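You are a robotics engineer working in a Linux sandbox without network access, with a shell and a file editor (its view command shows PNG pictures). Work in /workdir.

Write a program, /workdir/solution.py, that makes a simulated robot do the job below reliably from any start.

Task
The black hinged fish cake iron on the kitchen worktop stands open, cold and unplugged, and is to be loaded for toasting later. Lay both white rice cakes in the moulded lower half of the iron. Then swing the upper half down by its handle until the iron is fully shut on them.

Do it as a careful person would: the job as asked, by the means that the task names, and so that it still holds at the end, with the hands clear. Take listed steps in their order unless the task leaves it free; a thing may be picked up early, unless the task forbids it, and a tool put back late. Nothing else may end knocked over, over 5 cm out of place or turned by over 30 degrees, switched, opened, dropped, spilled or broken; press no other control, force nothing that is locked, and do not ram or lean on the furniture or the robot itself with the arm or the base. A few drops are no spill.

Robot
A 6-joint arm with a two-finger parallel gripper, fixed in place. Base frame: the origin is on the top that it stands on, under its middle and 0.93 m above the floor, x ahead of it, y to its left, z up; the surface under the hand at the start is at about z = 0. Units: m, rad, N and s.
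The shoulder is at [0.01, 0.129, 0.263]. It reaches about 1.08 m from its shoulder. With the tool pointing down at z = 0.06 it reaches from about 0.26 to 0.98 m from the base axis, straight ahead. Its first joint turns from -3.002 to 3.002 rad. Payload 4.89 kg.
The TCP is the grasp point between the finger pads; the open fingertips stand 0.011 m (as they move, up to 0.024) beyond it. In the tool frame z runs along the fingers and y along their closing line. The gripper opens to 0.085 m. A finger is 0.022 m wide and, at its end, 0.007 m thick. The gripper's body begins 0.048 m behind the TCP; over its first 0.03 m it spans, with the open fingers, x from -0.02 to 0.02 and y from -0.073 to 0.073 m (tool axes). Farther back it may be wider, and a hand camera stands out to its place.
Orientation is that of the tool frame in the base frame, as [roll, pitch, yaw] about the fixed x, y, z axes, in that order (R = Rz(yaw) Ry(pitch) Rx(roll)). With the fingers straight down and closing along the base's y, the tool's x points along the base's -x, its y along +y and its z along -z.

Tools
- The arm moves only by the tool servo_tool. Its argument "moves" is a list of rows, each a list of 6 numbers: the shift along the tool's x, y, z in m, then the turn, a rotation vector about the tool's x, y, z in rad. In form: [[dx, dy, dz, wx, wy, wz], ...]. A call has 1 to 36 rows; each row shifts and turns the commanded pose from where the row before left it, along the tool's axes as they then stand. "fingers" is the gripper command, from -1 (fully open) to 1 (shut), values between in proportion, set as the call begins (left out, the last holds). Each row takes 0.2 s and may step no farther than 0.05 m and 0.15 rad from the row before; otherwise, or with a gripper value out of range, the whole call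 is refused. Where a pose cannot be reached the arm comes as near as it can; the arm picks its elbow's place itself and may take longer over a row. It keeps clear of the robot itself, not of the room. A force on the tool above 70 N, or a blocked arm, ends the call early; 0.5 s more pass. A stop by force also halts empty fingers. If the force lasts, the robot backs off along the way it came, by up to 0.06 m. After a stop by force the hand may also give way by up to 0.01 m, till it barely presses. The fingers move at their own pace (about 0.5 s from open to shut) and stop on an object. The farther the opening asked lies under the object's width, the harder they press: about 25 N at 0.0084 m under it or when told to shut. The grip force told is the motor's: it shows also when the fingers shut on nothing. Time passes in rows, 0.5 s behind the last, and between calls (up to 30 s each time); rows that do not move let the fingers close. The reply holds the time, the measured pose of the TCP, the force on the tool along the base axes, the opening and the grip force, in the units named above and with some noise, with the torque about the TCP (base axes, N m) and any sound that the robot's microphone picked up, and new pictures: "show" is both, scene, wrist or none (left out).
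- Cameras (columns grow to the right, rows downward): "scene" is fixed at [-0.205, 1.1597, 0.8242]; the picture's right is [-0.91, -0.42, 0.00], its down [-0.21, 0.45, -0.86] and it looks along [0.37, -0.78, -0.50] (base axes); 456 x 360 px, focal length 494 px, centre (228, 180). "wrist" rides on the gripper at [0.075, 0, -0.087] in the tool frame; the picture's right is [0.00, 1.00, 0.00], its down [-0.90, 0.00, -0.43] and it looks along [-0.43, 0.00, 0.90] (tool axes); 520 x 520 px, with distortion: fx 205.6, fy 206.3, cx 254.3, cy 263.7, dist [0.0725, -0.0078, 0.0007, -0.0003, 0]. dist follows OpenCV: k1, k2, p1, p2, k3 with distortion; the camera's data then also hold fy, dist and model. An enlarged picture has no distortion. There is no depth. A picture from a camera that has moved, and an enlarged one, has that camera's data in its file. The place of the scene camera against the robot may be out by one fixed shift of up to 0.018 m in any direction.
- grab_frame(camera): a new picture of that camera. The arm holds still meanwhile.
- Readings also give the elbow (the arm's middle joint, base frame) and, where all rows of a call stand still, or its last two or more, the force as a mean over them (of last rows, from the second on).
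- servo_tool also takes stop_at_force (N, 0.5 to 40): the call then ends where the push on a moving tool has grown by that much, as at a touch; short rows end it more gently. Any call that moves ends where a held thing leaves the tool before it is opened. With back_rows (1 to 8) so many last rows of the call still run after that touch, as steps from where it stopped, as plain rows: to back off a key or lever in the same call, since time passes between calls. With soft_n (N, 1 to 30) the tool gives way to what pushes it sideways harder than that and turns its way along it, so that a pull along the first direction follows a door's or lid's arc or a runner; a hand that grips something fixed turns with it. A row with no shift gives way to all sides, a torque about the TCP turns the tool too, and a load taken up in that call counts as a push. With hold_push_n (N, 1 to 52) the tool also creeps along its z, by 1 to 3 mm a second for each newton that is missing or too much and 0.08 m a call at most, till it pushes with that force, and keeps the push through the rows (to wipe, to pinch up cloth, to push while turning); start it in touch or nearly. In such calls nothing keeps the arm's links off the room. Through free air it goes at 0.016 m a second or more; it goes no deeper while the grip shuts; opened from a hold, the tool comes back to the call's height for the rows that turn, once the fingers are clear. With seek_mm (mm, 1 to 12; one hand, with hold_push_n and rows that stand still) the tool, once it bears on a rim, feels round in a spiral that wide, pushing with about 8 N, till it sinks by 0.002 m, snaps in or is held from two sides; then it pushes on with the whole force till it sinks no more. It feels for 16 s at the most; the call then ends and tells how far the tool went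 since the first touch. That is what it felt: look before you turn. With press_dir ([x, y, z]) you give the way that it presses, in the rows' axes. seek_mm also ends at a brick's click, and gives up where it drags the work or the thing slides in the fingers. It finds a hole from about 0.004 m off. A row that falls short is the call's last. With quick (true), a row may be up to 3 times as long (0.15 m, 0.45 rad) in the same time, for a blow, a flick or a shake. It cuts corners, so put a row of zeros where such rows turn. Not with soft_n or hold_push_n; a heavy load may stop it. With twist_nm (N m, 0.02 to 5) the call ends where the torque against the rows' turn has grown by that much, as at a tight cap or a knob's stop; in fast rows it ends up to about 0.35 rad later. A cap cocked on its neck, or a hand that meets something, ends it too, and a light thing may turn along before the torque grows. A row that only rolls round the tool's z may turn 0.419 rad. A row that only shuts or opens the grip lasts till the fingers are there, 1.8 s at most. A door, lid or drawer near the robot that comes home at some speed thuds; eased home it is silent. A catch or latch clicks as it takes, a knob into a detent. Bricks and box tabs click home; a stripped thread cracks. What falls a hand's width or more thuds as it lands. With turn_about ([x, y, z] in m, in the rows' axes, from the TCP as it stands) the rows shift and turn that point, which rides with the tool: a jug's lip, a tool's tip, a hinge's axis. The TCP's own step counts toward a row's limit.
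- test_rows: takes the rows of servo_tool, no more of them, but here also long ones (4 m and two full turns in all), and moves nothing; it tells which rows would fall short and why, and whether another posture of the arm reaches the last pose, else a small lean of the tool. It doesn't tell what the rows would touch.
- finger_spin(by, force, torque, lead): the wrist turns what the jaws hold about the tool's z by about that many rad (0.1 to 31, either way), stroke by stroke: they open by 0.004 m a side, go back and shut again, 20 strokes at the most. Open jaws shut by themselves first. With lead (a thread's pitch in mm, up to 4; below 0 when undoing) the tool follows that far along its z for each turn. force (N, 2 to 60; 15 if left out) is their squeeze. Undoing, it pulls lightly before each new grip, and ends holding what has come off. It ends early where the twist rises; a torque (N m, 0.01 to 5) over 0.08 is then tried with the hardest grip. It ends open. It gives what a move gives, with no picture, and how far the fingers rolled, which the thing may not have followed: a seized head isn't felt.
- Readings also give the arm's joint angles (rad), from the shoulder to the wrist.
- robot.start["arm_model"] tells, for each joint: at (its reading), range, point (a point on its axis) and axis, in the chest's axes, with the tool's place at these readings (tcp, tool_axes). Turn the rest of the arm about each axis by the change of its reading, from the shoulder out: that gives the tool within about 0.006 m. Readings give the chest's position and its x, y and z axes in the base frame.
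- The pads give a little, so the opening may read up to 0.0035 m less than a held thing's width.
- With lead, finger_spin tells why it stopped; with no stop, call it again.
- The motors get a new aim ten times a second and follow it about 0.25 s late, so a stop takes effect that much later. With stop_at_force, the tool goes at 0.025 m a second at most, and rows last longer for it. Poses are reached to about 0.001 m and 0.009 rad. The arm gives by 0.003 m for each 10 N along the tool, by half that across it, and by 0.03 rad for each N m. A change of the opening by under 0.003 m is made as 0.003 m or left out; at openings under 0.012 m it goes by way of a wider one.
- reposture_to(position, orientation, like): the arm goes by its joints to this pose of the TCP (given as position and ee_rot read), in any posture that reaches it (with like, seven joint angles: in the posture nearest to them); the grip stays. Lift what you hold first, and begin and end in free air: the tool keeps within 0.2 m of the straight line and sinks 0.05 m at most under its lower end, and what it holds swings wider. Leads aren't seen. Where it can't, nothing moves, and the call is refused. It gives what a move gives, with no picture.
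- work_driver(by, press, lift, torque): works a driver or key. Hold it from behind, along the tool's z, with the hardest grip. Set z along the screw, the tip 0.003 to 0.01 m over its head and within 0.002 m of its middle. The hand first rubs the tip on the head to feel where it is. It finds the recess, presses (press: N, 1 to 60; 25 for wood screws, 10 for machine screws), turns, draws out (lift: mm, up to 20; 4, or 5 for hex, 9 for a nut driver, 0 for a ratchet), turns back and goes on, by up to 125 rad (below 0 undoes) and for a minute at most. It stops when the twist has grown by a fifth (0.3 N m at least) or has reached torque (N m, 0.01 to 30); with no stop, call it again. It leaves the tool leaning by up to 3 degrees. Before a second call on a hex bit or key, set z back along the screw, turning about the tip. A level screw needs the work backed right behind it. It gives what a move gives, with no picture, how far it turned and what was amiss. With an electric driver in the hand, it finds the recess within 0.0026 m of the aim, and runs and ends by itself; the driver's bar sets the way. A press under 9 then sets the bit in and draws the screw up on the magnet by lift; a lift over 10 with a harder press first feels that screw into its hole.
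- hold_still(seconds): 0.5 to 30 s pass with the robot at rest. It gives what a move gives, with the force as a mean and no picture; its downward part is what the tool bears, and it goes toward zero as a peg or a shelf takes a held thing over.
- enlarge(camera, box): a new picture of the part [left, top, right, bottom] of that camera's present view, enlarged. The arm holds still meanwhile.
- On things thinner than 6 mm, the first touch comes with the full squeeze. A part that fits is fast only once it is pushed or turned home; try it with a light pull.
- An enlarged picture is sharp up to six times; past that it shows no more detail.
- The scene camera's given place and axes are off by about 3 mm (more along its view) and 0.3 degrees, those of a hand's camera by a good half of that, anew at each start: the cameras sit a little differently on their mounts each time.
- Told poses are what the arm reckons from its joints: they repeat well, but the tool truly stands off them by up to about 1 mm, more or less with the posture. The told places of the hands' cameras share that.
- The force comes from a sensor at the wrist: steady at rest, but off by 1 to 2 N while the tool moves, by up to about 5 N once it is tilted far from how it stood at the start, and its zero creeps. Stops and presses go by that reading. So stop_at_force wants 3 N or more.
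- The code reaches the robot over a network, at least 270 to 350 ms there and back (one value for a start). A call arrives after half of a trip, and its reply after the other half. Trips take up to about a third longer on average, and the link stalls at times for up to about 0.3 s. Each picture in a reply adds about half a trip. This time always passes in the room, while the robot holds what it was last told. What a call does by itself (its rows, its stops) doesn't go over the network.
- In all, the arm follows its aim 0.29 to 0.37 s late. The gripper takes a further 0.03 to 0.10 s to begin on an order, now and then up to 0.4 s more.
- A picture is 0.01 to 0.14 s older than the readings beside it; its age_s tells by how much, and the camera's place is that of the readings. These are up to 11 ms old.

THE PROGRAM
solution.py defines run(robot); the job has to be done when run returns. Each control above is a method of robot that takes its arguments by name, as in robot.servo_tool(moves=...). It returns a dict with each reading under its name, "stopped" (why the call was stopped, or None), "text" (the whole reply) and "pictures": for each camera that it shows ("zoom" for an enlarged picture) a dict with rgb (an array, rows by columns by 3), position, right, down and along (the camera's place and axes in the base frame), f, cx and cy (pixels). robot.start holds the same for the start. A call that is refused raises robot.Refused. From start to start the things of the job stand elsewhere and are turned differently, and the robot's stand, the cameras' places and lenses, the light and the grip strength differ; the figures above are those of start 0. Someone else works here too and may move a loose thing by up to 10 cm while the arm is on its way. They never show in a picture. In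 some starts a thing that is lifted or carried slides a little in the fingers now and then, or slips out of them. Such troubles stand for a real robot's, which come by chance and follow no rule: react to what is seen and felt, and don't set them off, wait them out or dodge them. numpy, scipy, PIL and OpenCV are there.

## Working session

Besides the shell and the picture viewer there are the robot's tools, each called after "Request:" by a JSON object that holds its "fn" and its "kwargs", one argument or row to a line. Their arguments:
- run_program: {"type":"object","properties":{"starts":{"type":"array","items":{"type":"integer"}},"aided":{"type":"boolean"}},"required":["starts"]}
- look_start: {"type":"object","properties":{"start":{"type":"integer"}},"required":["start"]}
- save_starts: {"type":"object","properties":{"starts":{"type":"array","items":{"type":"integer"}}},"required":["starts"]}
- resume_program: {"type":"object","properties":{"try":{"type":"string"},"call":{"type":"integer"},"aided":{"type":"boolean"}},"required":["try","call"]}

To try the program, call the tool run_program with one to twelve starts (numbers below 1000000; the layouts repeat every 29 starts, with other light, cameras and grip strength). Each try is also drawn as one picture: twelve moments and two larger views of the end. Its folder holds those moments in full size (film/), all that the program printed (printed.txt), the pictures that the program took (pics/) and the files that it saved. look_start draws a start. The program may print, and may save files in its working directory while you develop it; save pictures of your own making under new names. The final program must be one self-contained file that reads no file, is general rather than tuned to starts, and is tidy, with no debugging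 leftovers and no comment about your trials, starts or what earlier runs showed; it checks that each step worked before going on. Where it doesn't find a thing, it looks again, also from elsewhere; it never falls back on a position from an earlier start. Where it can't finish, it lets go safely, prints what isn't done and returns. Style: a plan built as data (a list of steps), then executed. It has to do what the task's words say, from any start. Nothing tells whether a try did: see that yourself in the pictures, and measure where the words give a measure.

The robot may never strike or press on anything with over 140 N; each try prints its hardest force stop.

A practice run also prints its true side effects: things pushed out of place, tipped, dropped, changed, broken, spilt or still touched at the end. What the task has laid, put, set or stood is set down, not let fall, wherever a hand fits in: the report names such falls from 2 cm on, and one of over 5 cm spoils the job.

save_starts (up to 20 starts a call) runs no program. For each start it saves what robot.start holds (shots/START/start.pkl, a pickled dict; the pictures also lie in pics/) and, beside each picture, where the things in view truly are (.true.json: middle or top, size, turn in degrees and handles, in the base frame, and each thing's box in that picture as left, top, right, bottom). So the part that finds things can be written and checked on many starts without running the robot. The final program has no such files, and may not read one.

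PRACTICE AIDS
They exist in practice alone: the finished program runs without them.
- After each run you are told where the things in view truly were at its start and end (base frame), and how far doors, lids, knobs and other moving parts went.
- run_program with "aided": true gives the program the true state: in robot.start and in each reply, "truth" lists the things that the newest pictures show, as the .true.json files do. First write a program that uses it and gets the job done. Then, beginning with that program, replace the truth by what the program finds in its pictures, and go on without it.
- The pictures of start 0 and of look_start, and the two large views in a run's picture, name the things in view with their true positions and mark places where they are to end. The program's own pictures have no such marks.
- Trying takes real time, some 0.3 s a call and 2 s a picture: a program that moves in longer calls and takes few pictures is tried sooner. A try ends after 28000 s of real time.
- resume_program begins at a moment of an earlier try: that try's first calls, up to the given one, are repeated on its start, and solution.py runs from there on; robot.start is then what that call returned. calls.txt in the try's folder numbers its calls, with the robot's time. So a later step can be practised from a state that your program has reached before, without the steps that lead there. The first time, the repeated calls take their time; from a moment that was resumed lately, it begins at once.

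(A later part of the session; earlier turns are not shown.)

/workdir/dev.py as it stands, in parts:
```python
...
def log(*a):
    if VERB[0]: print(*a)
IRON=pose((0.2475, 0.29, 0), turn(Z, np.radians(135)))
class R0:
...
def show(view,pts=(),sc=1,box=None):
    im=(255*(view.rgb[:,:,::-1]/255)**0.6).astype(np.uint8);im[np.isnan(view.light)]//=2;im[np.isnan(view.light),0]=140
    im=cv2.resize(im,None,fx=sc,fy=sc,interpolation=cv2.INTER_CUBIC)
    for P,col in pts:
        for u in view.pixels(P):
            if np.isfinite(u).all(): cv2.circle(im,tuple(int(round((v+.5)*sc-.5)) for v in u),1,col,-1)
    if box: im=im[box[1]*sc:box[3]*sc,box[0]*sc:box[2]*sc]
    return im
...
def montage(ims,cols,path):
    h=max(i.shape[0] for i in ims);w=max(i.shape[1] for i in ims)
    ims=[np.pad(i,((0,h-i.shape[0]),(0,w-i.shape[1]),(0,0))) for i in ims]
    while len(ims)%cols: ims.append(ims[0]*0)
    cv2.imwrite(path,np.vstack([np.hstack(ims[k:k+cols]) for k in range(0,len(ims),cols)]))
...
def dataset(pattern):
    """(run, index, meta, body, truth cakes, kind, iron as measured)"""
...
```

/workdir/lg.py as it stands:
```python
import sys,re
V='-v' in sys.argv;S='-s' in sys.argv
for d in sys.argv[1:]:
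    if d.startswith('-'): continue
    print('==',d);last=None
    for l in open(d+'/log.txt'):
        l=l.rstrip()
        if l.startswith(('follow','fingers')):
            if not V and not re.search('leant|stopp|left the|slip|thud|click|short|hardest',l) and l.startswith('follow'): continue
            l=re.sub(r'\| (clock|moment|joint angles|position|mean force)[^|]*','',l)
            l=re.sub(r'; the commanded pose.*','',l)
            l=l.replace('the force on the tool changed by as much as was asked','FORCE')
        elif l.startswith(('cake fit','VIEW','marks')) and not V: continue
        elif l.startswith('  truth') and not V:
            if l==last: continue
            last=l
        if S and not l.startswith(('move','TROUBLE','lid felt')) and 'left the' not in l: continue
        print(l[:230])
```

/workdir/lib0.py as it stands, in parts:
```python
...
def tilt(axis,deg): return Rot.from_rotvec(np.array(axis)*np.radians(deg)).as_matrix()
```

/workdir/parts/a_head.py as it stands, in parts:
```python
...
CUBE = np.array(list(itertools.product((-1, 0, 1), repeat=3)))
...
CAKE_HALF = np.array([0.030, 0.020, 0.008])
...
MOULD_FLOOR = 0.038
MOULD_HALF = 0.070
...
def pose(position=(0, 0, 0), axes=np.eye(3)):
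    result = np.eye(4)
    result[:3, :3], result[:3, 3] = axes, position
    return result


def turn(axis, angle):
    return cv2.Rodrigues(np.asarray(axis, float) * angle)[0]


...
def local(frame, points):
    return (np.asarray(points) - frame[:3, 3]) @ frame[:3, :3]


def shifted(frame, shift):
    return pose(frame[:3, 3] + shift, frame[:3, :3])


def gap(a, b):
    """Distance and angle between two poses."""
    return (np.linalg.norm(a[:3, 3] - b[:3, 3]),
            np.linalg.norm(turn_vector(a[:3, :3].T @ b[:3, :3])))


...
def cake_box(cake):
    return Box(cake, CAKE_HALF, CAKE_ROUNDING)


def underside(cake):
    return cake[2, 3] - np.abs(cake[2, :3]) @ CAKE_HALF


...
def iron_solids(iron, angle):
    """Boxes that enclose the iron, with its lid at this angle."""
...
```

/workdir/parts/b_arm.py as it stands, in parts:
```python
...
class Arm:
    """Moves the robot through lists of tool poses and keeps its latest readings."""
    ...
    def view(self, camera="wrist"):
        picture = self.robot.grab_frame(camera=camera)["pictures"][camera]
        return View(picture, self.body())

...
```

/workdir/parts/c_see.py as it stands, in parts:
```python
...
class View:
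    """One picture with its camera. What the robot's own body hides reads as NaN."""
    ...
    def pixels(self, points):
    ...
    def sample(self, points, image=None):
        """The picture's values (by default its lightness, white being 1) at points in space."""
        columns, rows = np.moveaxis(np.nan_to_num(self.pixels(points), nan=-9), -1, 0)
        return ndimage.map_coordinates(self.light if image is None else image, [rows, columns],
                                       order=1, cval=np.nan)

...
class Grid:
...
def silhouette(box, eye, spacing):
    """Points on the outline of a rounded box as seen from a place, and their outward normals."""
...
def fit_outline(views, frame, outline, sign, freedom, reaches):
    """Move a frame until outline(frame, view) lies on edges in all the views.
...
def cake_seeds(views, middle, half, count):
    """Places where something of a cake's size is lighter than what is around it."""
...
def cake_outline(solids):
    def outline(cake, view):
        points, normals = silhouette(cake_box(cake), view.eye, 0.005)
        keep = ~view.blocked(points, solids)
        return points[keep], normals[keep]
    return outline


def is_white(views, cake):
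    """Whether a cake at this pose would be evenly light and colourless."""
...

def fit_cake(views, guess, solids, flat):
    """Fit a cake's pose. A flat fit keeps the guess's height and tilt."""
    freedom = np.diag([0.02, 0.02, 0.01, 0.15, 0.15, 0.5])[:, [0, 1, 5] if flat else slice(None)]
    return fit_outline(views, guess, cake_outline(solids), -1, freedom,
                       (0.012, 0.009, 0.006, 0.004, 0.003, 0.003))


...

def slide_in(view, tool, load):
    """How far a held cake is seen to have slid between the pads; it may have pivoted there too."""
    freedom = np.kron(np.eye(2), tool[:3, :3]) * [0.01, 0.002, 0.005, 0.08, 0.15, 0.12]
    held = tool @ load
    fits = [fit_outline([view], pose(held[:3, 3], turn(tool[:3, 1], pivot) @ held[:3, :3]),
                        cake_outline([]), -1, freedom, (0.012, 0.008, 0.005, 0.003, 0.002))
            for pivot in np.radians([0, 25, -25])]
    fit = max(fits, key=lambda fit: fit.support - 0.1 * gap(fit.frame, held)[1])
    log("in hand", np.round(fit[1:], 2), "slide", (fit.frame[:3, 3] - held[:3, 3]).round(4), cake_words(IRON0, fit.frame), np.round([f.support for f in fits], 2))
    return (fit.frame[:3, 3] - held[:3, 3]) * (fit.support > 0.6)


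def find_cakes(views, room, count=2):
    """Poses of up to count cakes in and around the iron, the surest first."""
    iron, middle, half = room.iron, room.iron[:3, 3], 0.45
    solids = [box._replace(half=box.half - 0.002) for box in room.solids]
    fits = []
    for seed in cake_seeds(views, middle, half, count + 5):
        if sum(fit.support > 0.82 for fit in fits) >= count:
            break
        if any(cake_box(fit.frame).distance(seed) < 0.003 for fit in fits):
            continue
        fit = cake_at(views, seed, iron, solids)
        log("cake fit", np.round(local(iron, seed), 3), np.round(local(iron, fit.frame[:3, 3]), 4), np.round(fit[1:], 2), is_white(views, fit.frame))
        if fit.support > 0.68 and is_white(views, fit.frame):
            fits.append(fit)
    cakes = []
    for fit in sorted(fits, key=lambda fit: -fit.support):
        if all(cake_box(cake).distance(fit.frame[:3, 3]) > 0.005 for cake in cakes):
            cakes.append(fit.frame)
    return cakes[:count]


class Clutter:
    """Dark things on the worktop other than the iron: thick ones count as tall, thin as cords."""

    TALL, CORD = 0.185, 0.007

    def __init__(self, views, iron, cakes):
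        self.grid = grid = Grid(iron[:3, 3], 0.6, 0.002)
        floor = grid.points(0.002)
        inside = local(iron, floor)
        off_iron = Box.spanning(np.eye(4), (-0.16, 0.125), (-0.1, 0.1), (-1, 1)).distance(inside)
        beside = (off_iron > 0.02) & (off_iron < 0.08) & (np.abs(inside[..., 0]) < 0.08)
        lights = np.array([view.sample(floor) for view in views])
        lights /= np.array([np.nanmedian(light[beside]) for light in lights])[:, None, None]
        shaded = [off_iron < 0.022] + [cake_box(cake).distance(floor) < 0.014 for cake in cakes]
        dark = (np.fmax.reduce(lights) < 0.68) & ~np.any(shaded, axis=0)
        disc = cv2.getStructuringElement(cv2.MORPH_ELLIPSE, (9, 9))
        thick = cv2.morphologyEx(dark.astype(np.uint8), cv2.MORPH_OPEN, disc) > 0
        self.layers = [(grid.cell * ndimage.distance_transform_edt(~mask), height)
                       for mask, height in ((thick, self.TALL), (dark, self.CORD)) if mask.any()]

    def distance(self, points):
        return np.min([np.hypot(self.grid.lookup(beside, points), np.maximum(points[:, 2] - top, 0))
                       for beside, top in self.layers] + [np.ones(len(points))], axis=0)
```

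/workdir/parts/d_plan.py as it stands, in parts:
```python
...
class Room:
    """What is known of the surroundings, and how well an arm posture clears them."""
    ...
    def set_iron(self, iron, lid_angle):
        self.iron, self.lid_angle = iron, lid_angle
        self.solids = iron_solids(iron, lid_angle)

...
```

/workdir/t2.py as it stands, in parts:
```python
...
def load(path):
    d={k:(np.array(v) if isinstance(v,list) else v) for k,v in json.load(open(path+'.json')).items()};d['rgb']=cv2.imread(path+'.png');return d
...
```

```bash
cd /workdir && python lg.py runs/017_start11 runs/017_start3 runs/017_start27 | cut -c1-200
```

```text
== runs/017_start11
  truth [([0.387, 0.363, 0.008], -142.0, 0), ([0.293, 0.456, 0.008], 160.0, 0)]
spotted [ 2.  -2.8  0.4]
iron [-2.6 -1.9  0.3]
cakes ['base [0.389  0.3646 0.008 ] yaw 37 tilt 0 iron [-0.0455 -0.1507]', 'base [0.2955 0.457  0.008 ] yaw -19 tilt 0 iron [ 0.0859 -0.1506]']
move (0.084,-0.152,0.008,26) L32 m2.2/1.1 >(-0.037,-0.002,0.046,-90) c0.5
hover base [0.2914 0.4571 0.008 ] yaw -19 tilt 0 iron [ 0.0889 -0.1478] [1. 1.] [0.0041 0.0053]
fingers 0.0544 clock: 32.3 | wrist_force: [0.9, -0.4, 3.8] | width: 0.0552 | grip_force: 2.1 
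  truth [([0.387, 0.363, 0.008], -142.0, 0), ([0.276, 0.265, 0.089], -135.0, 0)]
in hand [0.96 0.6 ] slide [-0.     -0.0011 -0.0035] base [0.2748 0.2645 0.0867] yaw 45 tilt 27 iron [-0.0374 -0.0012] [0.88 0.88 0.96]
follow 16 {'stop_at_force': 3} [0.001  0.0052] clock: 43.3 | wrist_force: [0.4, -1.3, -0.3] | width: 0.0548 | grip_force: 1.8 | stopped in row 16: FORCE
fingers 0.07 clock: 45.4 | wrist_force: [0.6, -1.5, -0.6] | width: 0.0701 | grip_force: 0.2 
  truth [([0.387, 0.363, 0.008], -142.0, 0), ([0.276, 0.265, 0.046], -135.0, 0)]
iron [-2.5 -1.7  0.2]
cakes ['base [0.2784 0.2659 0.046 ] yaw 45 tilt 0 iron [-0.0364 -0.003 ]', 'base [0.3898 0.3644 0.008 ] yaw 38 tilt 0 iron [-0.046  -0.1514]']
move (-0.048,-0.153,0.008,83) PUSH lean48 m0.3 >(0.028,-0.163,0.008,83) c4.2
hover base [0.3877 0.3623 0.008 ] yaw 36 tilt 0 iron [-0.046  -0.1485] [0.82 0.44] [0.0029 0.0342]
  truth [([0.359, 0.41, 0.008], -157.0, 0), ([0.276, 0.265, 0.046], -135.0, 0)]
iron [-2.2 -1.4  0.1]
cakes ['base [0.2776 0.2663 0.046 ] yaw 46 tilt 0 iron [-0.0358 -0.0031]', 'base [0.3609 0.4106 0.008 ] yaw 23 tilt 0 iron [ 0.007  -0.1641]']
move (0.005,-0.165,0.008,68) L24 m1.0/1.3 >(0.025,-0.001,0.046,-90) c0.5
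hover base [0.3569 0.4091 0.008 ] yaw 23 tilt 0 iron [ 0.0087 -0.1602] [1. 1.] [0.0043 0.0051]
fingers 0.0544 clock: 111.4 | wrist_force: [0.1, -0.8, 1.6] | width: 0.0552 | grip_force: 2.0 
  truth [([0.231, 0.307, 0.089], -135.0, 0), ([0.276, 0.265, 0.046], -135.0, 0)]
in hand [0.92 0.62] slide [-0.0015  0.0001 -0.004 ] base [0.2298 0.3076 0.0864] yaw 45 tilt 22 iron [0.0249 0.    ] [0.86 0.9  0.92]
follow 16 {'stop_at_force': 3} [0.002  0.0029] clock: 121.3 | wrist_force: [0.6, -1.3, -1.2] | width: 0.0552 | grip_force: 1.3 | stopped in row 16: FORCE
fingers 0.07 clock: 123.3 | wrist_force: [0.8, -1.4, -0.7] | width: 0.0701 | grip_force: 0.1 
  truth [([0.231, 0.307, 0.046], -135.0, 0), ([0.276, 0.265, 0.046], -135.0, 0)]
iron [-2.2 -1.8  0.3]
cakes ['base [0.2335 0.3085 0.046 ] yaw 45 tilt 0 iron [ 0.0251 -0.0015]', 'base [0.2778 0.2668 0.046 ] yaw 45 tilt 0 iron [-0.0357 -0.0031]']
lid before ((1.7278759594743862), np.float32(0.76426035))
fingers 0 clock: 150.1 | wrist_force: [0.5, -0.1, 0.4] | width: 0.0137 | grip_force: 23.5 
follow 18 {'stop_at_force': 8} [0.0136 0.0101] clock: 162.1 | wrist_force: [2.1, -1.6, -0.1] | width: 0.0137 | grip_force: 23.5 | stopped in row 15: FORCE
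lid felt -0.45495250940884346
fingers 0.03 clock: 164.1 | wrist_force: [2.0, -1.8, -0.2] | width: 0.0304 | grip_force: 0.1 
  truth [([0.231, 0.306, 0.046], -135.0, 0), ([0.276, 0.264, 0.046], -134.0, 0)]
lid after ((0.026179938779914945), np.float32(0.82186604)) ((-0.06981317007977318), np.float32(0.8173036)) ((-0.05235987755982989), np.float32(0.7673275))
== runs/017_start3
  truth [([0.326, 0.46, 0.008], 173.0, 0), ([0.388, 0.384, 0.008], -28.0, 0)]
spotted [4.4 0.4 0.7]
iron [ 1.1 -1.4  0.5]
cakes ['base [0.3243 0.4634 0.008 ] yaw -7 tilt 0 iron [ 0.0658 -0.1761]', 'base [0.3865 0.3884 0.008 ] yaw -28 tilt 0 iron [-0.0311 -0.1662]']
move (-0.029,-0.168,0.008,17) L32 m1.2/1.1 >(-0.033,-0.002,0.046,-90) c0.5
  truth [([0.326, 0.46, 0.008], 173.0, 0), ([0.412, 0.365, 0.008], -26.0, 0)]
hover base [0.3942 0.3726 0.008 ] yaw -26 tilt 0 iron [-0.0477 -0.1603] [0.46 0.92] [0.0176 0.0353]
TROUBLE the rice cake is no longer where it was seen
again 0.0 0.074
again 0.0 0.074
iron [ 1.2 -1.7  0.6]
cakes ['base [0.3245 0.4633 0.008 ] yaw 173 tilt 0 iron [ 0.0652 -0.176 ]', 'base [0.4107 0.3696 0.008 ] yaw -26 tilt 0 iron [-0.062  -0.1694]']
move (0.068,-0.177,0.008,38) L32 m2.2/1.1 >(-0.033,-0.002,0.046,-89) c0.5
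hover base [0.3237 0.4591 0.008 ] yaw 173 tilt 0 iron [ 0.0628 -0.1724] [1. 1.] [0.0043 0.0084]
fingers 0.0544 clock: 54.0 | wrist_force: [0.9, 0.2, 2.3] | width: 0.0548 | grip_force: 1.7 
  truth [([0.272, 0.269, 0.09], -134.0, 0), ([0.412, 0.365, 0.008], -26.0, 0)]
in hand [1.   0.67] slide [ 0.0006 -0.0002 -0.0023] base [0.2732 0.268  0.0872] yaw -134 tilt 2 iron [-0.0338 -0.0026] [1.   0.88 0.96]
follow 16 {'stop_at_force': 3} [0.0008 0.004 ] clock: 64.1 | wrist_force: [-0.4, -0.1, 0.1] | width: 0.0548 | grip_force: 1.4 | stopped in row 16: FORCE
fingers 0.07 clock: 66.0 | wrist_force: [-0.2, -0.4, 0.1] | width: 0.0708 | grip_force: 0.0 
  truth [([0.271, 0.268, 0.046], -134.0, 0), ([0.412, 0.365, 0.008], -26.0, 0)]
iron [ 1.2 -1.4  0.5]
cakes ['base [0.2715 0.2721 0.046 ] yaw 46 tilt 0 iron [-0.0308 -0.0026]', 'base [0.4112 0.369  0.008 ] yaw -26 tilt 0 iron [-0.0626 -0.1697]']
move (-0.060,-0.172,0.008,19) W41 roll7 m0.5/2.0 >(0.031,-0.183,0.008,-89) c2.6
hover base [0.4134 0.3642 0.008 ] yaw -25 tilt 0 iron [-0.0676 -0.1678] [0.98 1.  ] [0.0053 0.0036]
fingers 0.0363 clock: 102.3 | wrist_force: [0.4, -0.3, 1.0] | width: 0.0372 | grip_force: 2.1 
  truth [([0.271, 0.268, 0.046], -134.0, 0), ([0.357, 0.441, 0.023], -133.0, 13)]
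in hand [0.85 0.56] slide [-0.0019 -0.0012 -0.0021] base [0.3538 0.44   0.0197] yaw -133 tilt 2 iron [ 0.0309 -0.1812] [0.85 0.82 0.85]
fingers 0.05 clock: 114.9 | wrist_force: [0.5, -1.1, 1.3] | width: 0.0496 | grip_force: 0.0 
  truth [([0.271, 0.268, 0.046], -134.0, 0), ([0.357, 0.442, 0.008], -135.0, 0)]
iron [ 0.9 -1.3  0.5]
cakes ['base [0.2708 0.2726 0.046 ] yaw 46 tilt 0 iron [-0.0297 -0.0026]', 'base [0.3556 0.4447 0.008 ] yaw 46 tilt 0 iron [ 0.0303 -0.1848]']
move (0.033,-0.186,0.008,-89) L16 m1.5/1.2 >(0.035,-0.001,0.046,-89) c0.1
hover base [0.3561 0.4454 0.008 ] yaw 46 tilt 0 iron [ 0.0304 -0.1857] [0.72 1.  ] [0.0009 0.0036]
fingers 0.0544 clock: 137.3 | wrist_force: [-0.7, 0.5, 1.8] | width: 0.0552 | grip_force: 1.6 
  truth [([0.271, 0.268, 0.046], -134.0, 0), ([0.226, 0.313, 0.089], -135.0, 0)]
in hand [0.89 0.6 ] slide [ 0.0001 -0.0009 -0.0024] base [0.2236 0.3146 0.0869] yaw 46 tilt 3 iron [ 0.0343 -0.0006] [0.89 0.9  0.92]
follow 16 {'stop_at_force': 3} [0.0012 0.0053] clock: 147.0 | wrist_force: [-0.1, 0.2, -0.7] | width: 0.0548 | grip_force: 1.6 | stopped in row 16: FORCE
fingers 0.07 clock: 148.9 | wrist_force: [0.0, 0.2, -0.1] | width: 0.0708 | grip_force: 0.1 
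  truth [([0.271, 0.268, 0.046], -134.0, 0), ([0.226, 0.314, 0.046], -134.0, 0)]
iron [ 1.1 -1.2  0.4]
cakes ['base [0.2709 0.2728 0.046 ] yaw 46 tilt 0 iron [-0.0298 -0.003 ]', 'base [0.2255 0.3171 0.046 ] yaw 46 tilt 0 iron [ 0.0336 -0.0026]']
lid before ((1.736602605734358), np.float32(0.7625991))
fingers 0 clock: 169.7 | wrist_force: [2.7, -1.0, 2.6] | width: 0.0136 | grip_force: 31.4 
follow 18 {'stop_at_force': 8} [0.0144 0.0079] clock: 181.2 | wrist_force: [1.0, -1.2, 0.2] | width: 0.0136 | grip_force: 31.4 | stopped in row 14: FORCE
lid felt -0.2377931142779129
fingers 0.03 clock: 183.2 | wrist_force: [1.1, -0.7, 0.2] | width: 0.03 | grip_force: 0.0 
  truth [([0.271, 0.269, 0.046], -134.0, 0), ([0.225, 0.313, 0.046], -134.0, 0)]
lid after ((0.026179938779914945), np.float32(0.8088489)) ((-0.017453292519943295), np.float32(0.75865746)) ((-0.017453292519943295), np.float32(0.7389815))
== runs/017_start27
  truth [([0.312, 0.441, 0.008], 52.0, 0), ([0.373, 0.552, 0.008], 142.0, 0)]
spotted [-3.1 -0.2  0.3]
iron [-2.6  0.8  0.4]
cakes ['base [0.3733 0.551  0.003 ] yaw -38 tilt 3 iron [ 0.0962 -0.275 ]', 'base [0.3119 0.4401 0.008 ] yaw 52 tilt 0 iron [ 0.0621 -0.1529]']
move (0.096,-0.273,0.003,7) L16 m0.5/1.3 >(0.031,0.001,0.046,-90) c1.1
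hover base [0.3737 0.5531 0.003 ] yaw -38 tilt 3 iron [ 0.0975 -0.2768] [1. 1.] [0.0022 0.0003]
fingers 0.0544 clock: 32.5 | wrist_force: [2.1, -1.6, 8.3] | width: 0.0552 | grip_force: 4.3 
follow 18 {} [0.0129 0.0546] clock: 39.1 | wrist_force: [0.7, 0.5, 0.6] | width: 0.0548 | grip_force: 2.0 | stopped in row 17: the held thing left the tool
  truth [([0.312, 0.441, 0.008], 52.0, 0), ([0.226, 0.31, 0.089], -135.0, 3)]
in hand [0.95 0.55] slide [-0.0007  0.0007 -0.0009] base [0.2239 0.3121 0.089 ] yaw 46 tilt 28 iron [0.0324 0.0011] [0.85 0.95 0.92]
follow 16 {'stop_at_force': 3} [0.0014 0.0032] clock: 45.8 | wrist_force: [0.6, 0.1, 0.0] | width: 0.0548 | grip_force: 1.1 | stopped in row 16: FORCE
fingers 0.07 clock: 47.8 | wrist_force: [0.6, 0.2, 0.5] | width: 0.0704 | grip_force: 0.0 
  truth [([0.312, 0.441, 0.008], 52.0, 0), ([0.227, 0.31, 0.046], -134.0, 0)]
iron [-2.6  0.5  0.5]
cakes ['base [0.2275 0.3102 0.046 ] yaw 46 tilt 0 iron [ 0.031  -0.0009]', 'base [0.3113 0.4395 0.008 ] yaw 52 tilt 0 iron [ 0.062  -0.1518]']
move (0.061,-0.151,0.008,-83) W16 m1.0/2.2 >(0.061,-0.185,0.008,0) c0.6
hover base [0.3127 0.4409 0.008 ] yaw 51 tilt 0 iron [ 0.062  -0.1539] [0.8 1. ] [0.0021 0.0027]
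fingers 0.0363 clock: 79.2 | wrist_force: [0.3, 0.7, 0.4] | width: 0.0368 | grip_force: 1.5 
  truth [([0.337, 0.463, 0.02], 135.0, 0), ([0.227, 0.31, 0.046], -134.0, 0)]
in hand [0.9 0.5] slide [-0.0034  0.0032 -0.0101] base [0.3324 0.4665 0.0128] yaw 136 tilt 11 iron [ 0.0648 -0.1849] [0.9  0.74 0.62]
follow 10 {'stop_at_force': 3} [0.0034 0.0016] clock: 90.4 | wrist_force: [-0.2, -0.2, 0.5] | width: 0.0368 | grip_force: 1.5 | stopped in row 10: FORCE
fingers 0.05 clock: 92.5 | wrist_force: [-0.2, -0.4, 1.1] | width: 0.0496 | grip_force: 0.1 
  truth [([0.34, 0.46, 0.008], 135.0, 0), ([0.227, 0.31, 0.046], -134.0, 0)]
iron [-2.3  1.6  0.2]
cakes ['base [0.3409 0.4585 0.0034] yaw -45 tilt 2 iron [ 0.0548 -0.187 ]', 'base [0.2271 0.3099 0.046 ] yaw 46 tilt 0 iron [ 0.0308 -0.0014]']
move (0.053,-0.185,0.003,0) L32 m1.8/1.2 >(-0.036,0.002,0.046,-90) c0.4
  truth [([0.414, 0.393, 0.008], 135.0, 0), ([0.227, 0.31, 0.046], -134.0, 0)]
hover base [0.3348 0.468  0.0034] yaw -48 tilt 2 iron [ 0.0658 -0.1895] [0.09 0.82] [0.0113 0.0574]
TROUBLE the rice cake is no longer where it was seen
again 0.0 0.0744
again 0.1 0.0744
iron [-2.6  0.8  0.4]
cakes ['base [0.2276 0.3092 0.046 ] yaw 46 tilt 0 iron [ 0.0302 -0.0005]', 'base [0.4152 0.391  0.0033] yaw -45 tilt 3 iron [-0.0461 -0.1904]']
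move (-0.047,-0.190,0.003,0) W32 m0.9/1.7 >(0.021,-0.179,0.008,0) c1.2
hover base [0.4184 0.3884 0.0033] yaw -45 tilt 3 iron [-0.0502 -0.1908] [1. 1.] [0.0042 0.0076]
fingers 0.0363 clock: 146.3 | wrist_force: [0.2, 1.5, 6.2] | width: 0.0372 | grip_force: 2.8 
  truth [([0.354, 0.435, 0.025], 136.0, 2), ([0.227, 0.31, 0.046], -134.0, 0)]
in hand [0.95 0.5 ] slide [ 0.0036 -0.004  -0.0012] base [0.3619 0.4265 0.0218] yaw -45 tilt 14 iron [ 0.0157 -0.1774] [0.89 0.24 0.95]
fingers 0.05 clock: 157.5 | wrist_force: [-0.9, -0.4, 1.4] | width: 0.0496 | grip_force: 0.1 
  truth [([0.351, 0.439, 0.008], 136.0, 0), ([0.227, 0.31, 0.046], -134.0, 0)]
iron [-2.6  1.1  0.3]
cakes ['base [0.3509 0.4379 0.0037] yaw -43 tilt 3 iron [ 0.033 -0.179]', 'base [0.2275 0.31   0.046 ] yaw 46 tilt 0 iron [ 0.0309 -0.0012]']
move (0.031,-0.178,0.004,2) L32 m1.8/1.2 >(-0.037,0.001,0.046,-90) c0.4
hover base [0.3506 0.4393 0.0037] yaw -44 tilt 3 iron [ 0.0343 -0.1798] [1. 1.] [0.0015 0.011 ]
fingers 0.0544 clock: 182.0 | wrist_force: [2.6, -1.4, 4.6] | width: 0.0552 | grip_force: 4.0 
  truth [([0.273, 0.264, 0.092], -134.0, 2), ([0.227, 0.31, 0.046], -134.0, 0)]
in hand [0.92 0.65] slide [ 0.0004 -0.0004 -0.0026] base [0.2726 0.2634 0.0881] yaw 46 tilt 2 iron [-0.0366  0.0011] [0.92 0.92 0.96]
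fingers 0.07 clock: 195.9 | wrist_force: [-1.4, -0.6, 1.8] | width: 0.0708 | grip_force: 0.0 
  truth [([0.273, 0.263, 0.046], -134.0, 0), ([0.227, 0.31, 0.046], -134.0, 0)]
iron [-2.8  0.7  0.4]
cakes ['base [0.274  0.2623 0.0423] yaw 45 tilt 0 iron [-0.0356  0.0004]', 'base [0.2277 0.3102 0.046 ] yaw 44 tilt 0 iron [ 0.0311 -0.0012]']
lid before ((1.736602605734358), np.float32(0.81859505))
fingers 0 clock: 224.0 | wrist_force: [-2.0, 1.0, 1.5] | width: 0.0136 | grip_force: 41.0 
follow 18 {'stop_at_force': 8} [0.0128 0.0092] clock: 235.9 | wrist_force: [1.0, -1.0, 3.7] | width: 0.0136 | grip_force: 40.4 | stopped in row 15: FORCE
lid felt -0.6362351818311687
fingers 0.03 clock: 238.0 | wrist_force: [-2.9, -1.5, 2.7] | width: 0.03 | grip_force: 0.0 
  truth [([0.273, 0.263, 0.046], -134.0, 0), ([0.226, 0.31, 0.046], -134.0, 0)]
lid after ((-0.04363323129985824), np.float32(0.7916809)) ((-0.026179938779914945), np.float32(0.74081254)) ((-0.03490658503988659), np.float32(0.7495506))
```

View /workdir/runs/017_start11/film.png

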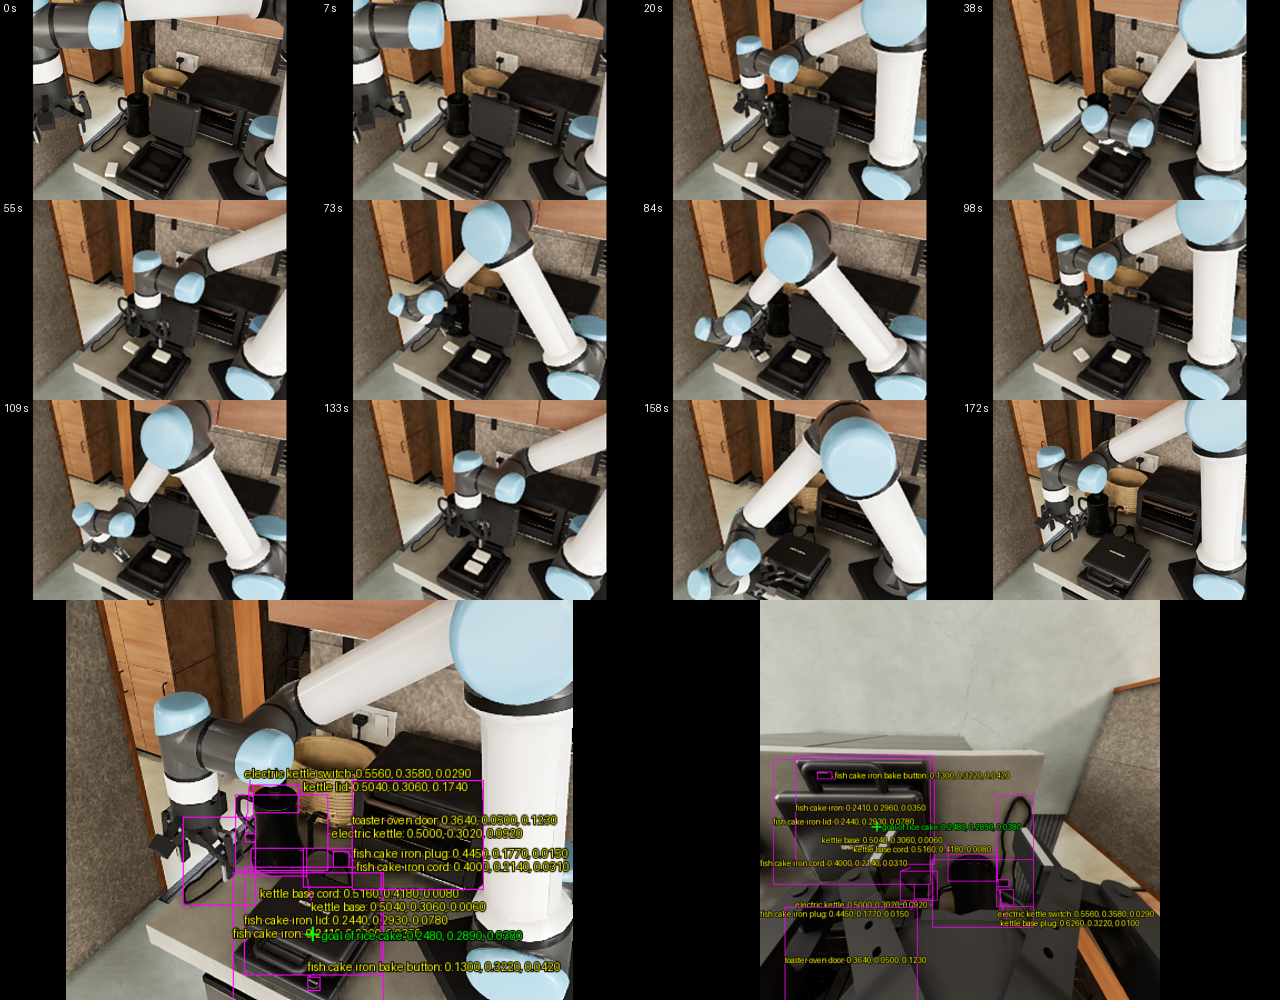

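```bash
cd /workdir && cat > t17.py <<'E'
from dev import *
ims=[]
def crop(v,c,half=45,sc=5):
    u=v.pixels(c[:3,3]).astype(int)
    pts,_=silhouette(cake_box(c),v.eye,0.005)
    im=show(v,[(pts,(0,0,255))],sc)
    x,y=u*sc;h=half*sc
    im=np.pad(im,((h,h),(h,h),(0,0)))
    return im[y:y+2*h,x:x+2*h]
for run,ks in (('runs/017_start27',None),):
    D=dataset(run)
    for d in D:
        if d['truth'] and d['kind'] in('A','cake fit','hover') and d['k']<9:
            v=View(d['meta'],d['body'])
            for t in d['truth']:
                c=pose(t[0],turn(Z,np.radians(t[1])))
                if np.isfinite(v.sample(c[None,:3,3])).all(): ims.append(crop(v,c,half=32,sc=5));print(d['k'],d['kind'],t)
montage(ims[:12],4,'my/t17.png')
E
python t17.py
```

```text
4 A ([0.312, 0.441, 0.008], 52.0, 0)
4 A ([0.373, 0.552, 0.008], 142.0, 0)
5 cake fit ([0.312, 0.441, 0.008], 52.0, 0)
5 cake fit ([0.373, 0.552, 0.008], 142.0, 0)
6 hover ([0.312, 0.441, 0.008], 52.0, 0)
6 hover ([0.373, 0.552, 0.008], 142.0, 0)
8 A ([0.312, 0.441, 0.008], 52.0, 0)
8 A ([0.227, 0.31, 0.046], -134.0, 0)
```

View /workdir/my/t17.png

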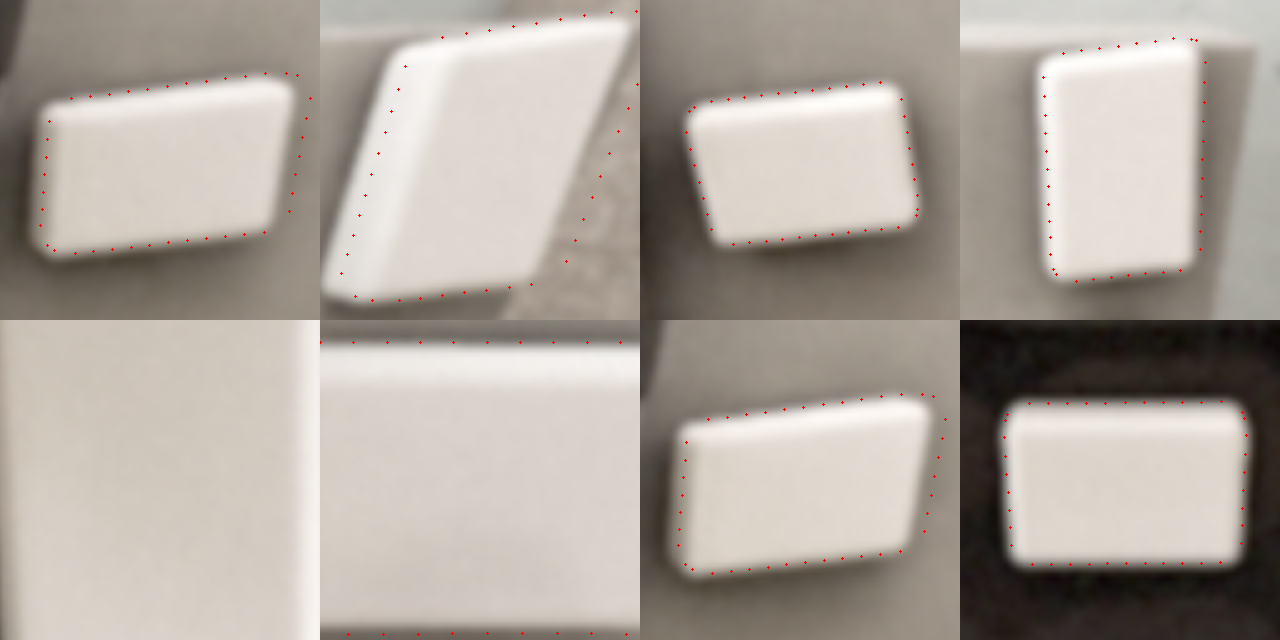

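```bash
cd /workdir && cat > t18.py <<'E'
from dev import *
import pickle
if not os.path.exists('hov.pkl') or '-r' in sys.argv:
    D=[d for d in dataset('runs/0*') if d['kind']=='hover' and d['truth'] and not re.search('01[345]_',d['run'])] if (re:=__import__('re')) else 0
    pickle.dump(D,open('hov.pkl','wb'))
D=pickle.load(open('hov.pkl','rb'))
rng=np.random.default_rng(0)
solids=iron_solids(IRON,1.745)
bad=[];ims=[];E=[]
for d in D:
    v=View(d['meta'],d['body'])
    tcp=d['body'][:9,:3].mean(0)/2+d['body'][21:30,:3].mean(0)/2
    ts=[t for t in d['truth'] if not t[2]]
    if not ts: continue
    t=min(ts,key=lambda t:np.linalg.norm(np.array(t[0])[:2]-tcp[:2]))
    if np.linalg.norm(np.array(t[0])[:2]-tcp[:2])>0.045: continue
    c=pose(t[0],turn(Z,np.radians(t[1])))
    es=[]
    for k in range(5):
        g=pose(c[:3,3]+np.r_[rng.normal(0,0.003,2),0],turn(Z,np.radians(t[1]+rng.normal(0,1.5))))
        f=fit_cake([v],g,solids,True) if 'refit_cake' not in globals() else refit_cake(v,g,solids)
        es.append((*(1000*(f.frame[:2,3]-c[:2,3])),np.degrees(gap(f.frame,c)[1]),f.support,f.seen))
    es=np.array(es);E.append(es)
    dist=np.hypot(es[:,0],es[:,1])
    if dist.max()>4.5 or es[:,3].min()<0.75 or es[:,2].max()>2.5:
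        print(d['run'],d['k'],dist.round(1),es[:,2].round(1),es[:,3].round(2),es[0,4].round(2))
        ims.append(cv2.resize(show(v,[(silhouette(cake_box(c),v.eye,0.005)[0],(0,0,255)),(silhouette(cake_box(f.frame),v.eye,0.005)[0],(0,255,0))],2)[240:880,200:840],(480,480),interpolation=cv2.INTER_AREA))
E=np.vstack(E);dist=np.hypot(E[:,0],E[:,1]);print(len(E)//5,np.percentile(dist,[50,90,99,100]),np.percentile(E[:,3],[0,5,50]))
if ims: montage(ims[:12],3,'my/t18.png')
E
python t18.py
```

```text
runs/012_start27 6 [1.3 1.3 1.4 1.3 1.4] [0.2 0.  0.1 0.2 0.1] [0.72 0.72 0.72 0.72 0.72] 1.0
runs/012_start6 9 [7.7 7.8 7.7 7.7 7.7] [0.8 0.7 0.7 0.7 0.7] [0.61 0.58 0.61 0.61 0.61] 1.0
runs/012_start6 12 [6.8 6.8 6.8 6.7 6.7] [0.5 0.6 0.4 0.6 0.6] [0.53 0.53 0.53 0.53 0.55] 1.0
runs/012_start6 15 [7. 7. 7. 7. 7.] [0.3 0.5 0.6 0.5 0.4] [0.53 0.53 0.54 0.53 0.53] 1.0
runs/012_start6 18 [7.5 7.5 7.4 7.4 7.4] [0.4 0.2 0.3 0.4 0.2] [0.54 0.51 0.51 0.51 0.51] 1.0
runs/012_start6 21 [7.1 7.1 7.1 7.1 7.2] [0.5 0.5 0.6 0.5 0.5] [0.51 0.51 0.51 0.51 0.53] 1.0
runs/012_start6 24 [7.2 7.1 7.1 7.1 7.1] [0.3 0.4 0.4 0.4 0.2] [0.54 0.53 0.53 0.54 0.53] 1.0
runs/012_start6 27 [7.2 7.1 7.1 7.1 7.2] [0.3 0.2 0.3 0.3 0.3] [0.51 0.51 0.51 0.51 0.51] 1.0
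runs/017_start27 6 [1.1 1.1 1.1 1.1 1.1] [0.4 0.6 0.5 0.5 0.5] [0.65 0.62 0.62 0.62 0.65] 1.0
runs/017_start3 17 [3.4 3.6 3.5 3.5 3.4] [0.8 0.9 1.  0.8 0.9] [0.72 0.7  0.72 0.72 0.62] 1.0
47 [1.5176 7.0831 7.7362 7.7703] [0.5057 0.512  1.    ]
```

View /workdir/my/t18.png

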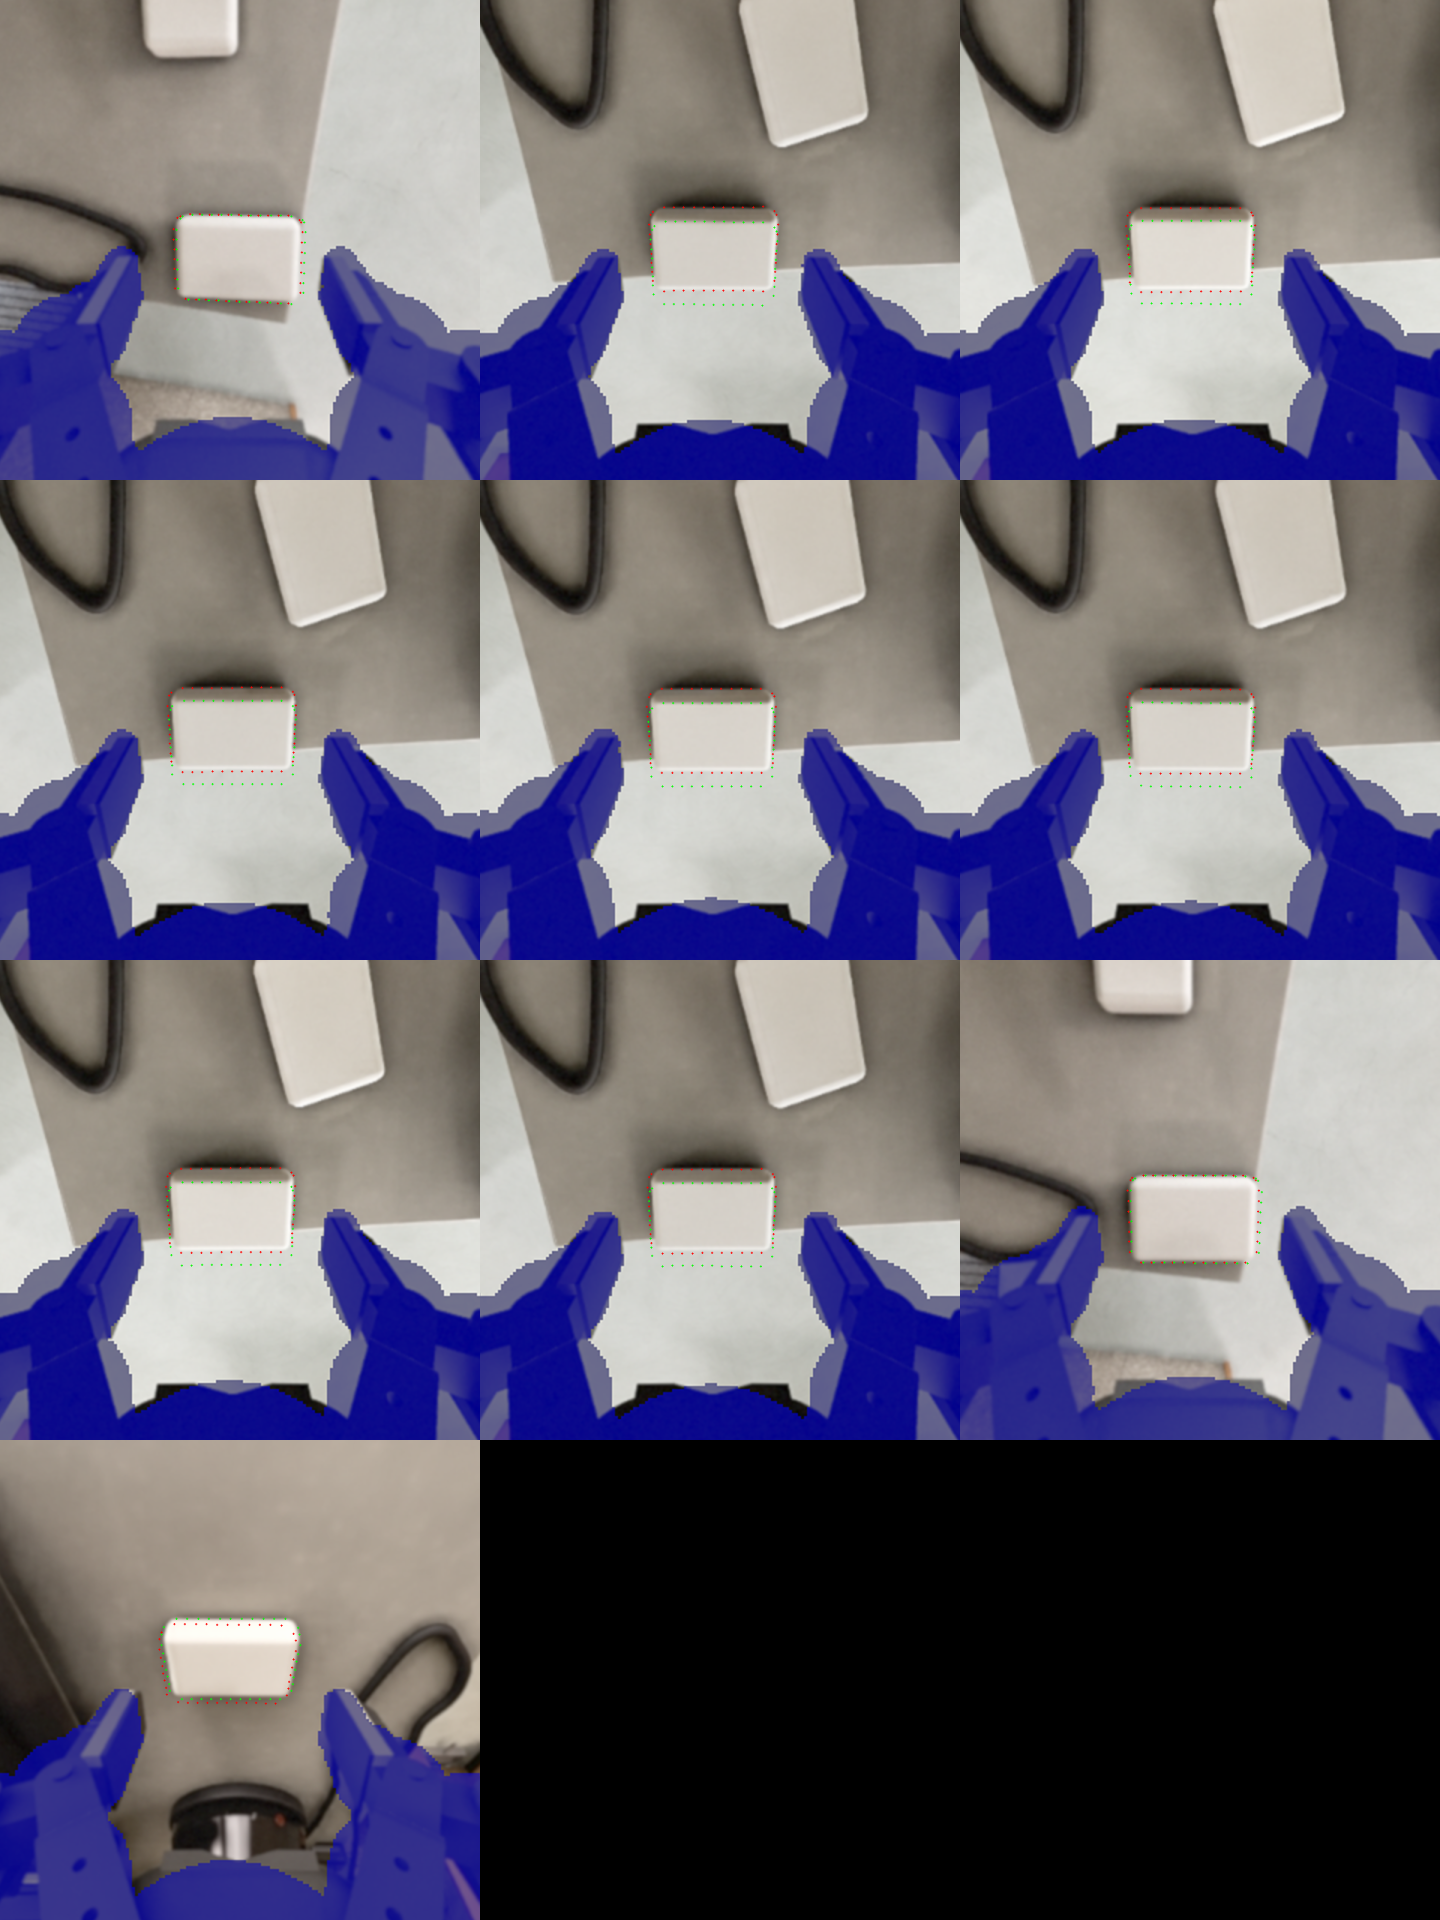

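```bash
cd /workdir && python - <<'E'
p='/workdir/parts/c_see.py';s=open(p).read()
old=s[s.index("def fit_cake("):s.index("def slide_in(")]
new='''def fit_cake(views, guess, solids, flat, reaches=(0.012, 0.009, 0.006, 0.004, 0.003, 0.003)):
    """Fit a cake's pose. A flat fit keeps the guess's height and tilt."""
    freedom = np.diag([0.02, 0.02, 0.01, 0.15, 0.15, 0.5])[:, [0, 1, 5] if flat else slice(None)]
    fit = fit_outline(views, guess, cake_outline(solids), -1, freedom, reaches)
    return fit._replace(support=fit.support * min(1, 0.4 + fit.seen))


def refit_cake(view, guess, solids):
    """A flat fit close to a guess; the narrow searches keep a shaded side from passing for the outline."""
    fits = [fit_cake([view], shifted(guess, 0.004 * shift), solids, True, (0.003, 0.003, 0.002))
            for shift in CUBE[CUBE[:, 2] == 0]]
    return max(fit_cake([view], guess, solids, True), *fits,
               key=lambda fit: fit.support - 5 * gap(fit.frame, guess)[0])


def floor_under(iron, position):
    return MOULD_FLOOR if np.abs(local(iron, position)[:2]).max() < MOULD_HALF else 0.0


def settled(iron, cake):
    """A cake that nearly lies with one face on the worktop or the mould's floor, put exactly so."""
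    face = np.abs(cake[2, :3]).argmax()
    up, height = cake[:3, face] * np.sign(cake[2, face]), floor_under(iron, cake[:3, 3]) + CAKE_HALF[face]
    if up[2] < np.cos(np.radians(9)) and underside(cake) > height - CAKE_HALF[face] - 0.004 or cake[2, 3] > height + 0.007:
        return None
    return pose([*cake[:2, 3], height], turn(np.cross(up, Z), 1) @ cake[:3, :3])


def cake_at(views, seed, iron, solids):
    """The best fit near a seed: lying flat if that explains the views, else in any attitude."""
    def support(fit):
        return fit.support

    spins = [turn(Z, yaw) for yaw in np.radians(np.arange(0, 180, 30))]
    level = np.r_[seed[:2], floor_under(iron, seed) + CAKE_HALF[2]]
    best = max((fit_cake(views, pose(level, spin), solids, True) for spin in spins), key=support)
    if best.support < 0.9 and len(views) > 1:
        attitudes = [turn(axis, np.radians(angle)) for axis, angle in
                     ((X, 0), (X, 90), (X, 40), (X, -40), (Y, 30), (Y, -30), (Y, 90))]
        free = max((fit_cake(views, pose(seed, spin @ attitude), solids, False)
                    for spin in spins for attitude in attitudes), key=support)
        free = max(free, fit_cake(views, free.frame, solids, False), key=support)
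        if free.support > best.support + 0.1:
            best = free
    resting = settled(iron, best.frame)
    if resting is None:
        return best
    # The views disagree by some millimetres; the nearest one that shows the cake well errs least.
    fits = [(refit_cake(view, resting, solids), np.linalg.norm(view.eye - resting[:3, 3])) for view in views]
    return best._replace(frame=max(fits, key=lambda pair: pair[0].support - 3 * pair[1])[0].frame)


'''
s=s.replace(old,new)
old=s[s.index("def find_cakes("):s.index("class Clutter")]
new='''def find_cakes(views, room):
    """Fits of up to two cakes in and around the iron, the surest first."""
    solids = [box._replace(half=box.half - 0.002) for box in room.solids]
    fits = []
    for seed in cake_seeds(views, room.iron[:3, 3], 0.45, 7):
        if sum(fit.support > 0.82 for fit in fits) >= 2:
            break
        if any(cake_box(fit.frame).distance(seed) < 0.003 for fit in fits):
            continue
        fit = cake_at(views, seed, room.iron, solids)
        log("cake fit", np.round(local(room.iron, seed), 3), np.round(local(room.iron, fit.frame[:3, 3]), 4), np.round(fit[1:], 2), is_white(views, fit.frame))
        if fit.support > 0.55 and is_white(views, fit.frame):
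            fits.append(fit)
    distinct = []
    for fit in sorted(fits, key=lambda fit: -fit.support):
        if all(cake_box(other.frame).distance(fit.frame[:3, 3]) > 0.005 for other in distinct):
            distinct.append(fit)
    return distinct[:2]


'''
s=s.replace(old,new)
open(p,'w').write(s)
E
python t18.py
cat > t19.py <<'E'
from dev import *
import re
# survey evaluation: pairs (A view, next view)
if not os.path.exists('sur.pkl') or '-r' in sys.argv:
    D=[d for d in dataset('runs/0*') if not re.search('01[345]_',d['run'])]
    P=[(a,b) for a,b in zip(D,D[1:]) if a['kind']=='A' and a['run']==b['run'] and b['truth']]
    seen=set();Q=[]
    for a,b in P:
        key=(a['run'].split('_')[1],str(b['truth']))
        if key not in seen: seen.add(key);Q.append((a,b))
    pickle.dump(Q,open('sur.pkl','wb'))
Q=pickle.load(open('sur.pkl','rb'));print(len(Q))
K=Arm(R0(0)).kinematics;E=[]
for a,b in Q:
    room=Room(K);room.set_iron(a['iron'],1.745)
    vs=[View(d['meta'],d['body']) for d in(a,b)]
    t0=time.time();fits=find_cakes(vs,room);t0=time.time()-t0
    out=[];flag=len(fits)<2
    for f in fits:
        t=min(b['truth'],key=lambda t:np.linalg.norm(t[0]-f.frame[:3,3]))
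        e=1000*(f.frame[:3,3]-t[0]);tilt=np.degrees(np.arccos(min(1,abs(f.frame[2,2]))))
        yaw=(np.degrees(np.arctan2(f.frame[1,0],f.frame[0,0]))-t[1]+90)%180-90
        out.append(f"{e.round(1)} yaw{yaw:.0f} tilt{tilt:.0f}/{t[2]} s{f.support:.2f}");E.append(np.linalg.norm(e))
        flag|=np.linalg.norm(e)>5.5 or f.support<0.75 or abs(e[2])>1.5 or abs(yaw)>3
    if flag: print(a['run'],a['k'],f'{t0:.1f}s',out,b['truth'])
print(np.percentile(E,[50,90,100]))
E
python t19.py
```

```text
runs/012_start6 18 [1.6 0.5 0.5 0.5 0.6] [0.5 0.1 0.1 0.3 0.3] [0.74 0.76 0.76 0.76 0.76] 1.0
runs/017_start27 6 [0.5 1.1 1.1 0.4 0.8] [0.9 0.8 1.  0.3 0.6] [0.8  0.7  0.7  0.82 0.87] 1.0
runs/017_start3 17 [3.  4.8 3.5 4.2 4.9] [2.  1.7 1.  1.  0.6] [0.89 0.72 0.72 0.78 0.78] 1.0
47 [1.1362 2.4655 4.1464 4.8603] [0.7    0.7568 1.    ]
66
runs/012_start41 12 1.1s ['[-2.4  2.7  3. ] yaw-1 tilt25/21 s1.00', '[-2.   2.1  0. ] yaw-0 tilt0/0 s1.00'] [([0.296, 0.284, 0.056], -80.0, 21), ([0.224, 0.315, 0.046], 45.0, 0)]
runs/012_start41 15 1.1s ['[-1.5  1.2  0. ] yaw-0 tilt0/0 s1.00', '[-2.3  2.5  2.5] yaw-0 tilt14/17 s1.00'] [([0.295, 0.279, 0.056], -84.0, 17), ([0.224, 0.315, 0.046], 45.0, 0)]
[1.5627 3.7553 5.0719]
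```

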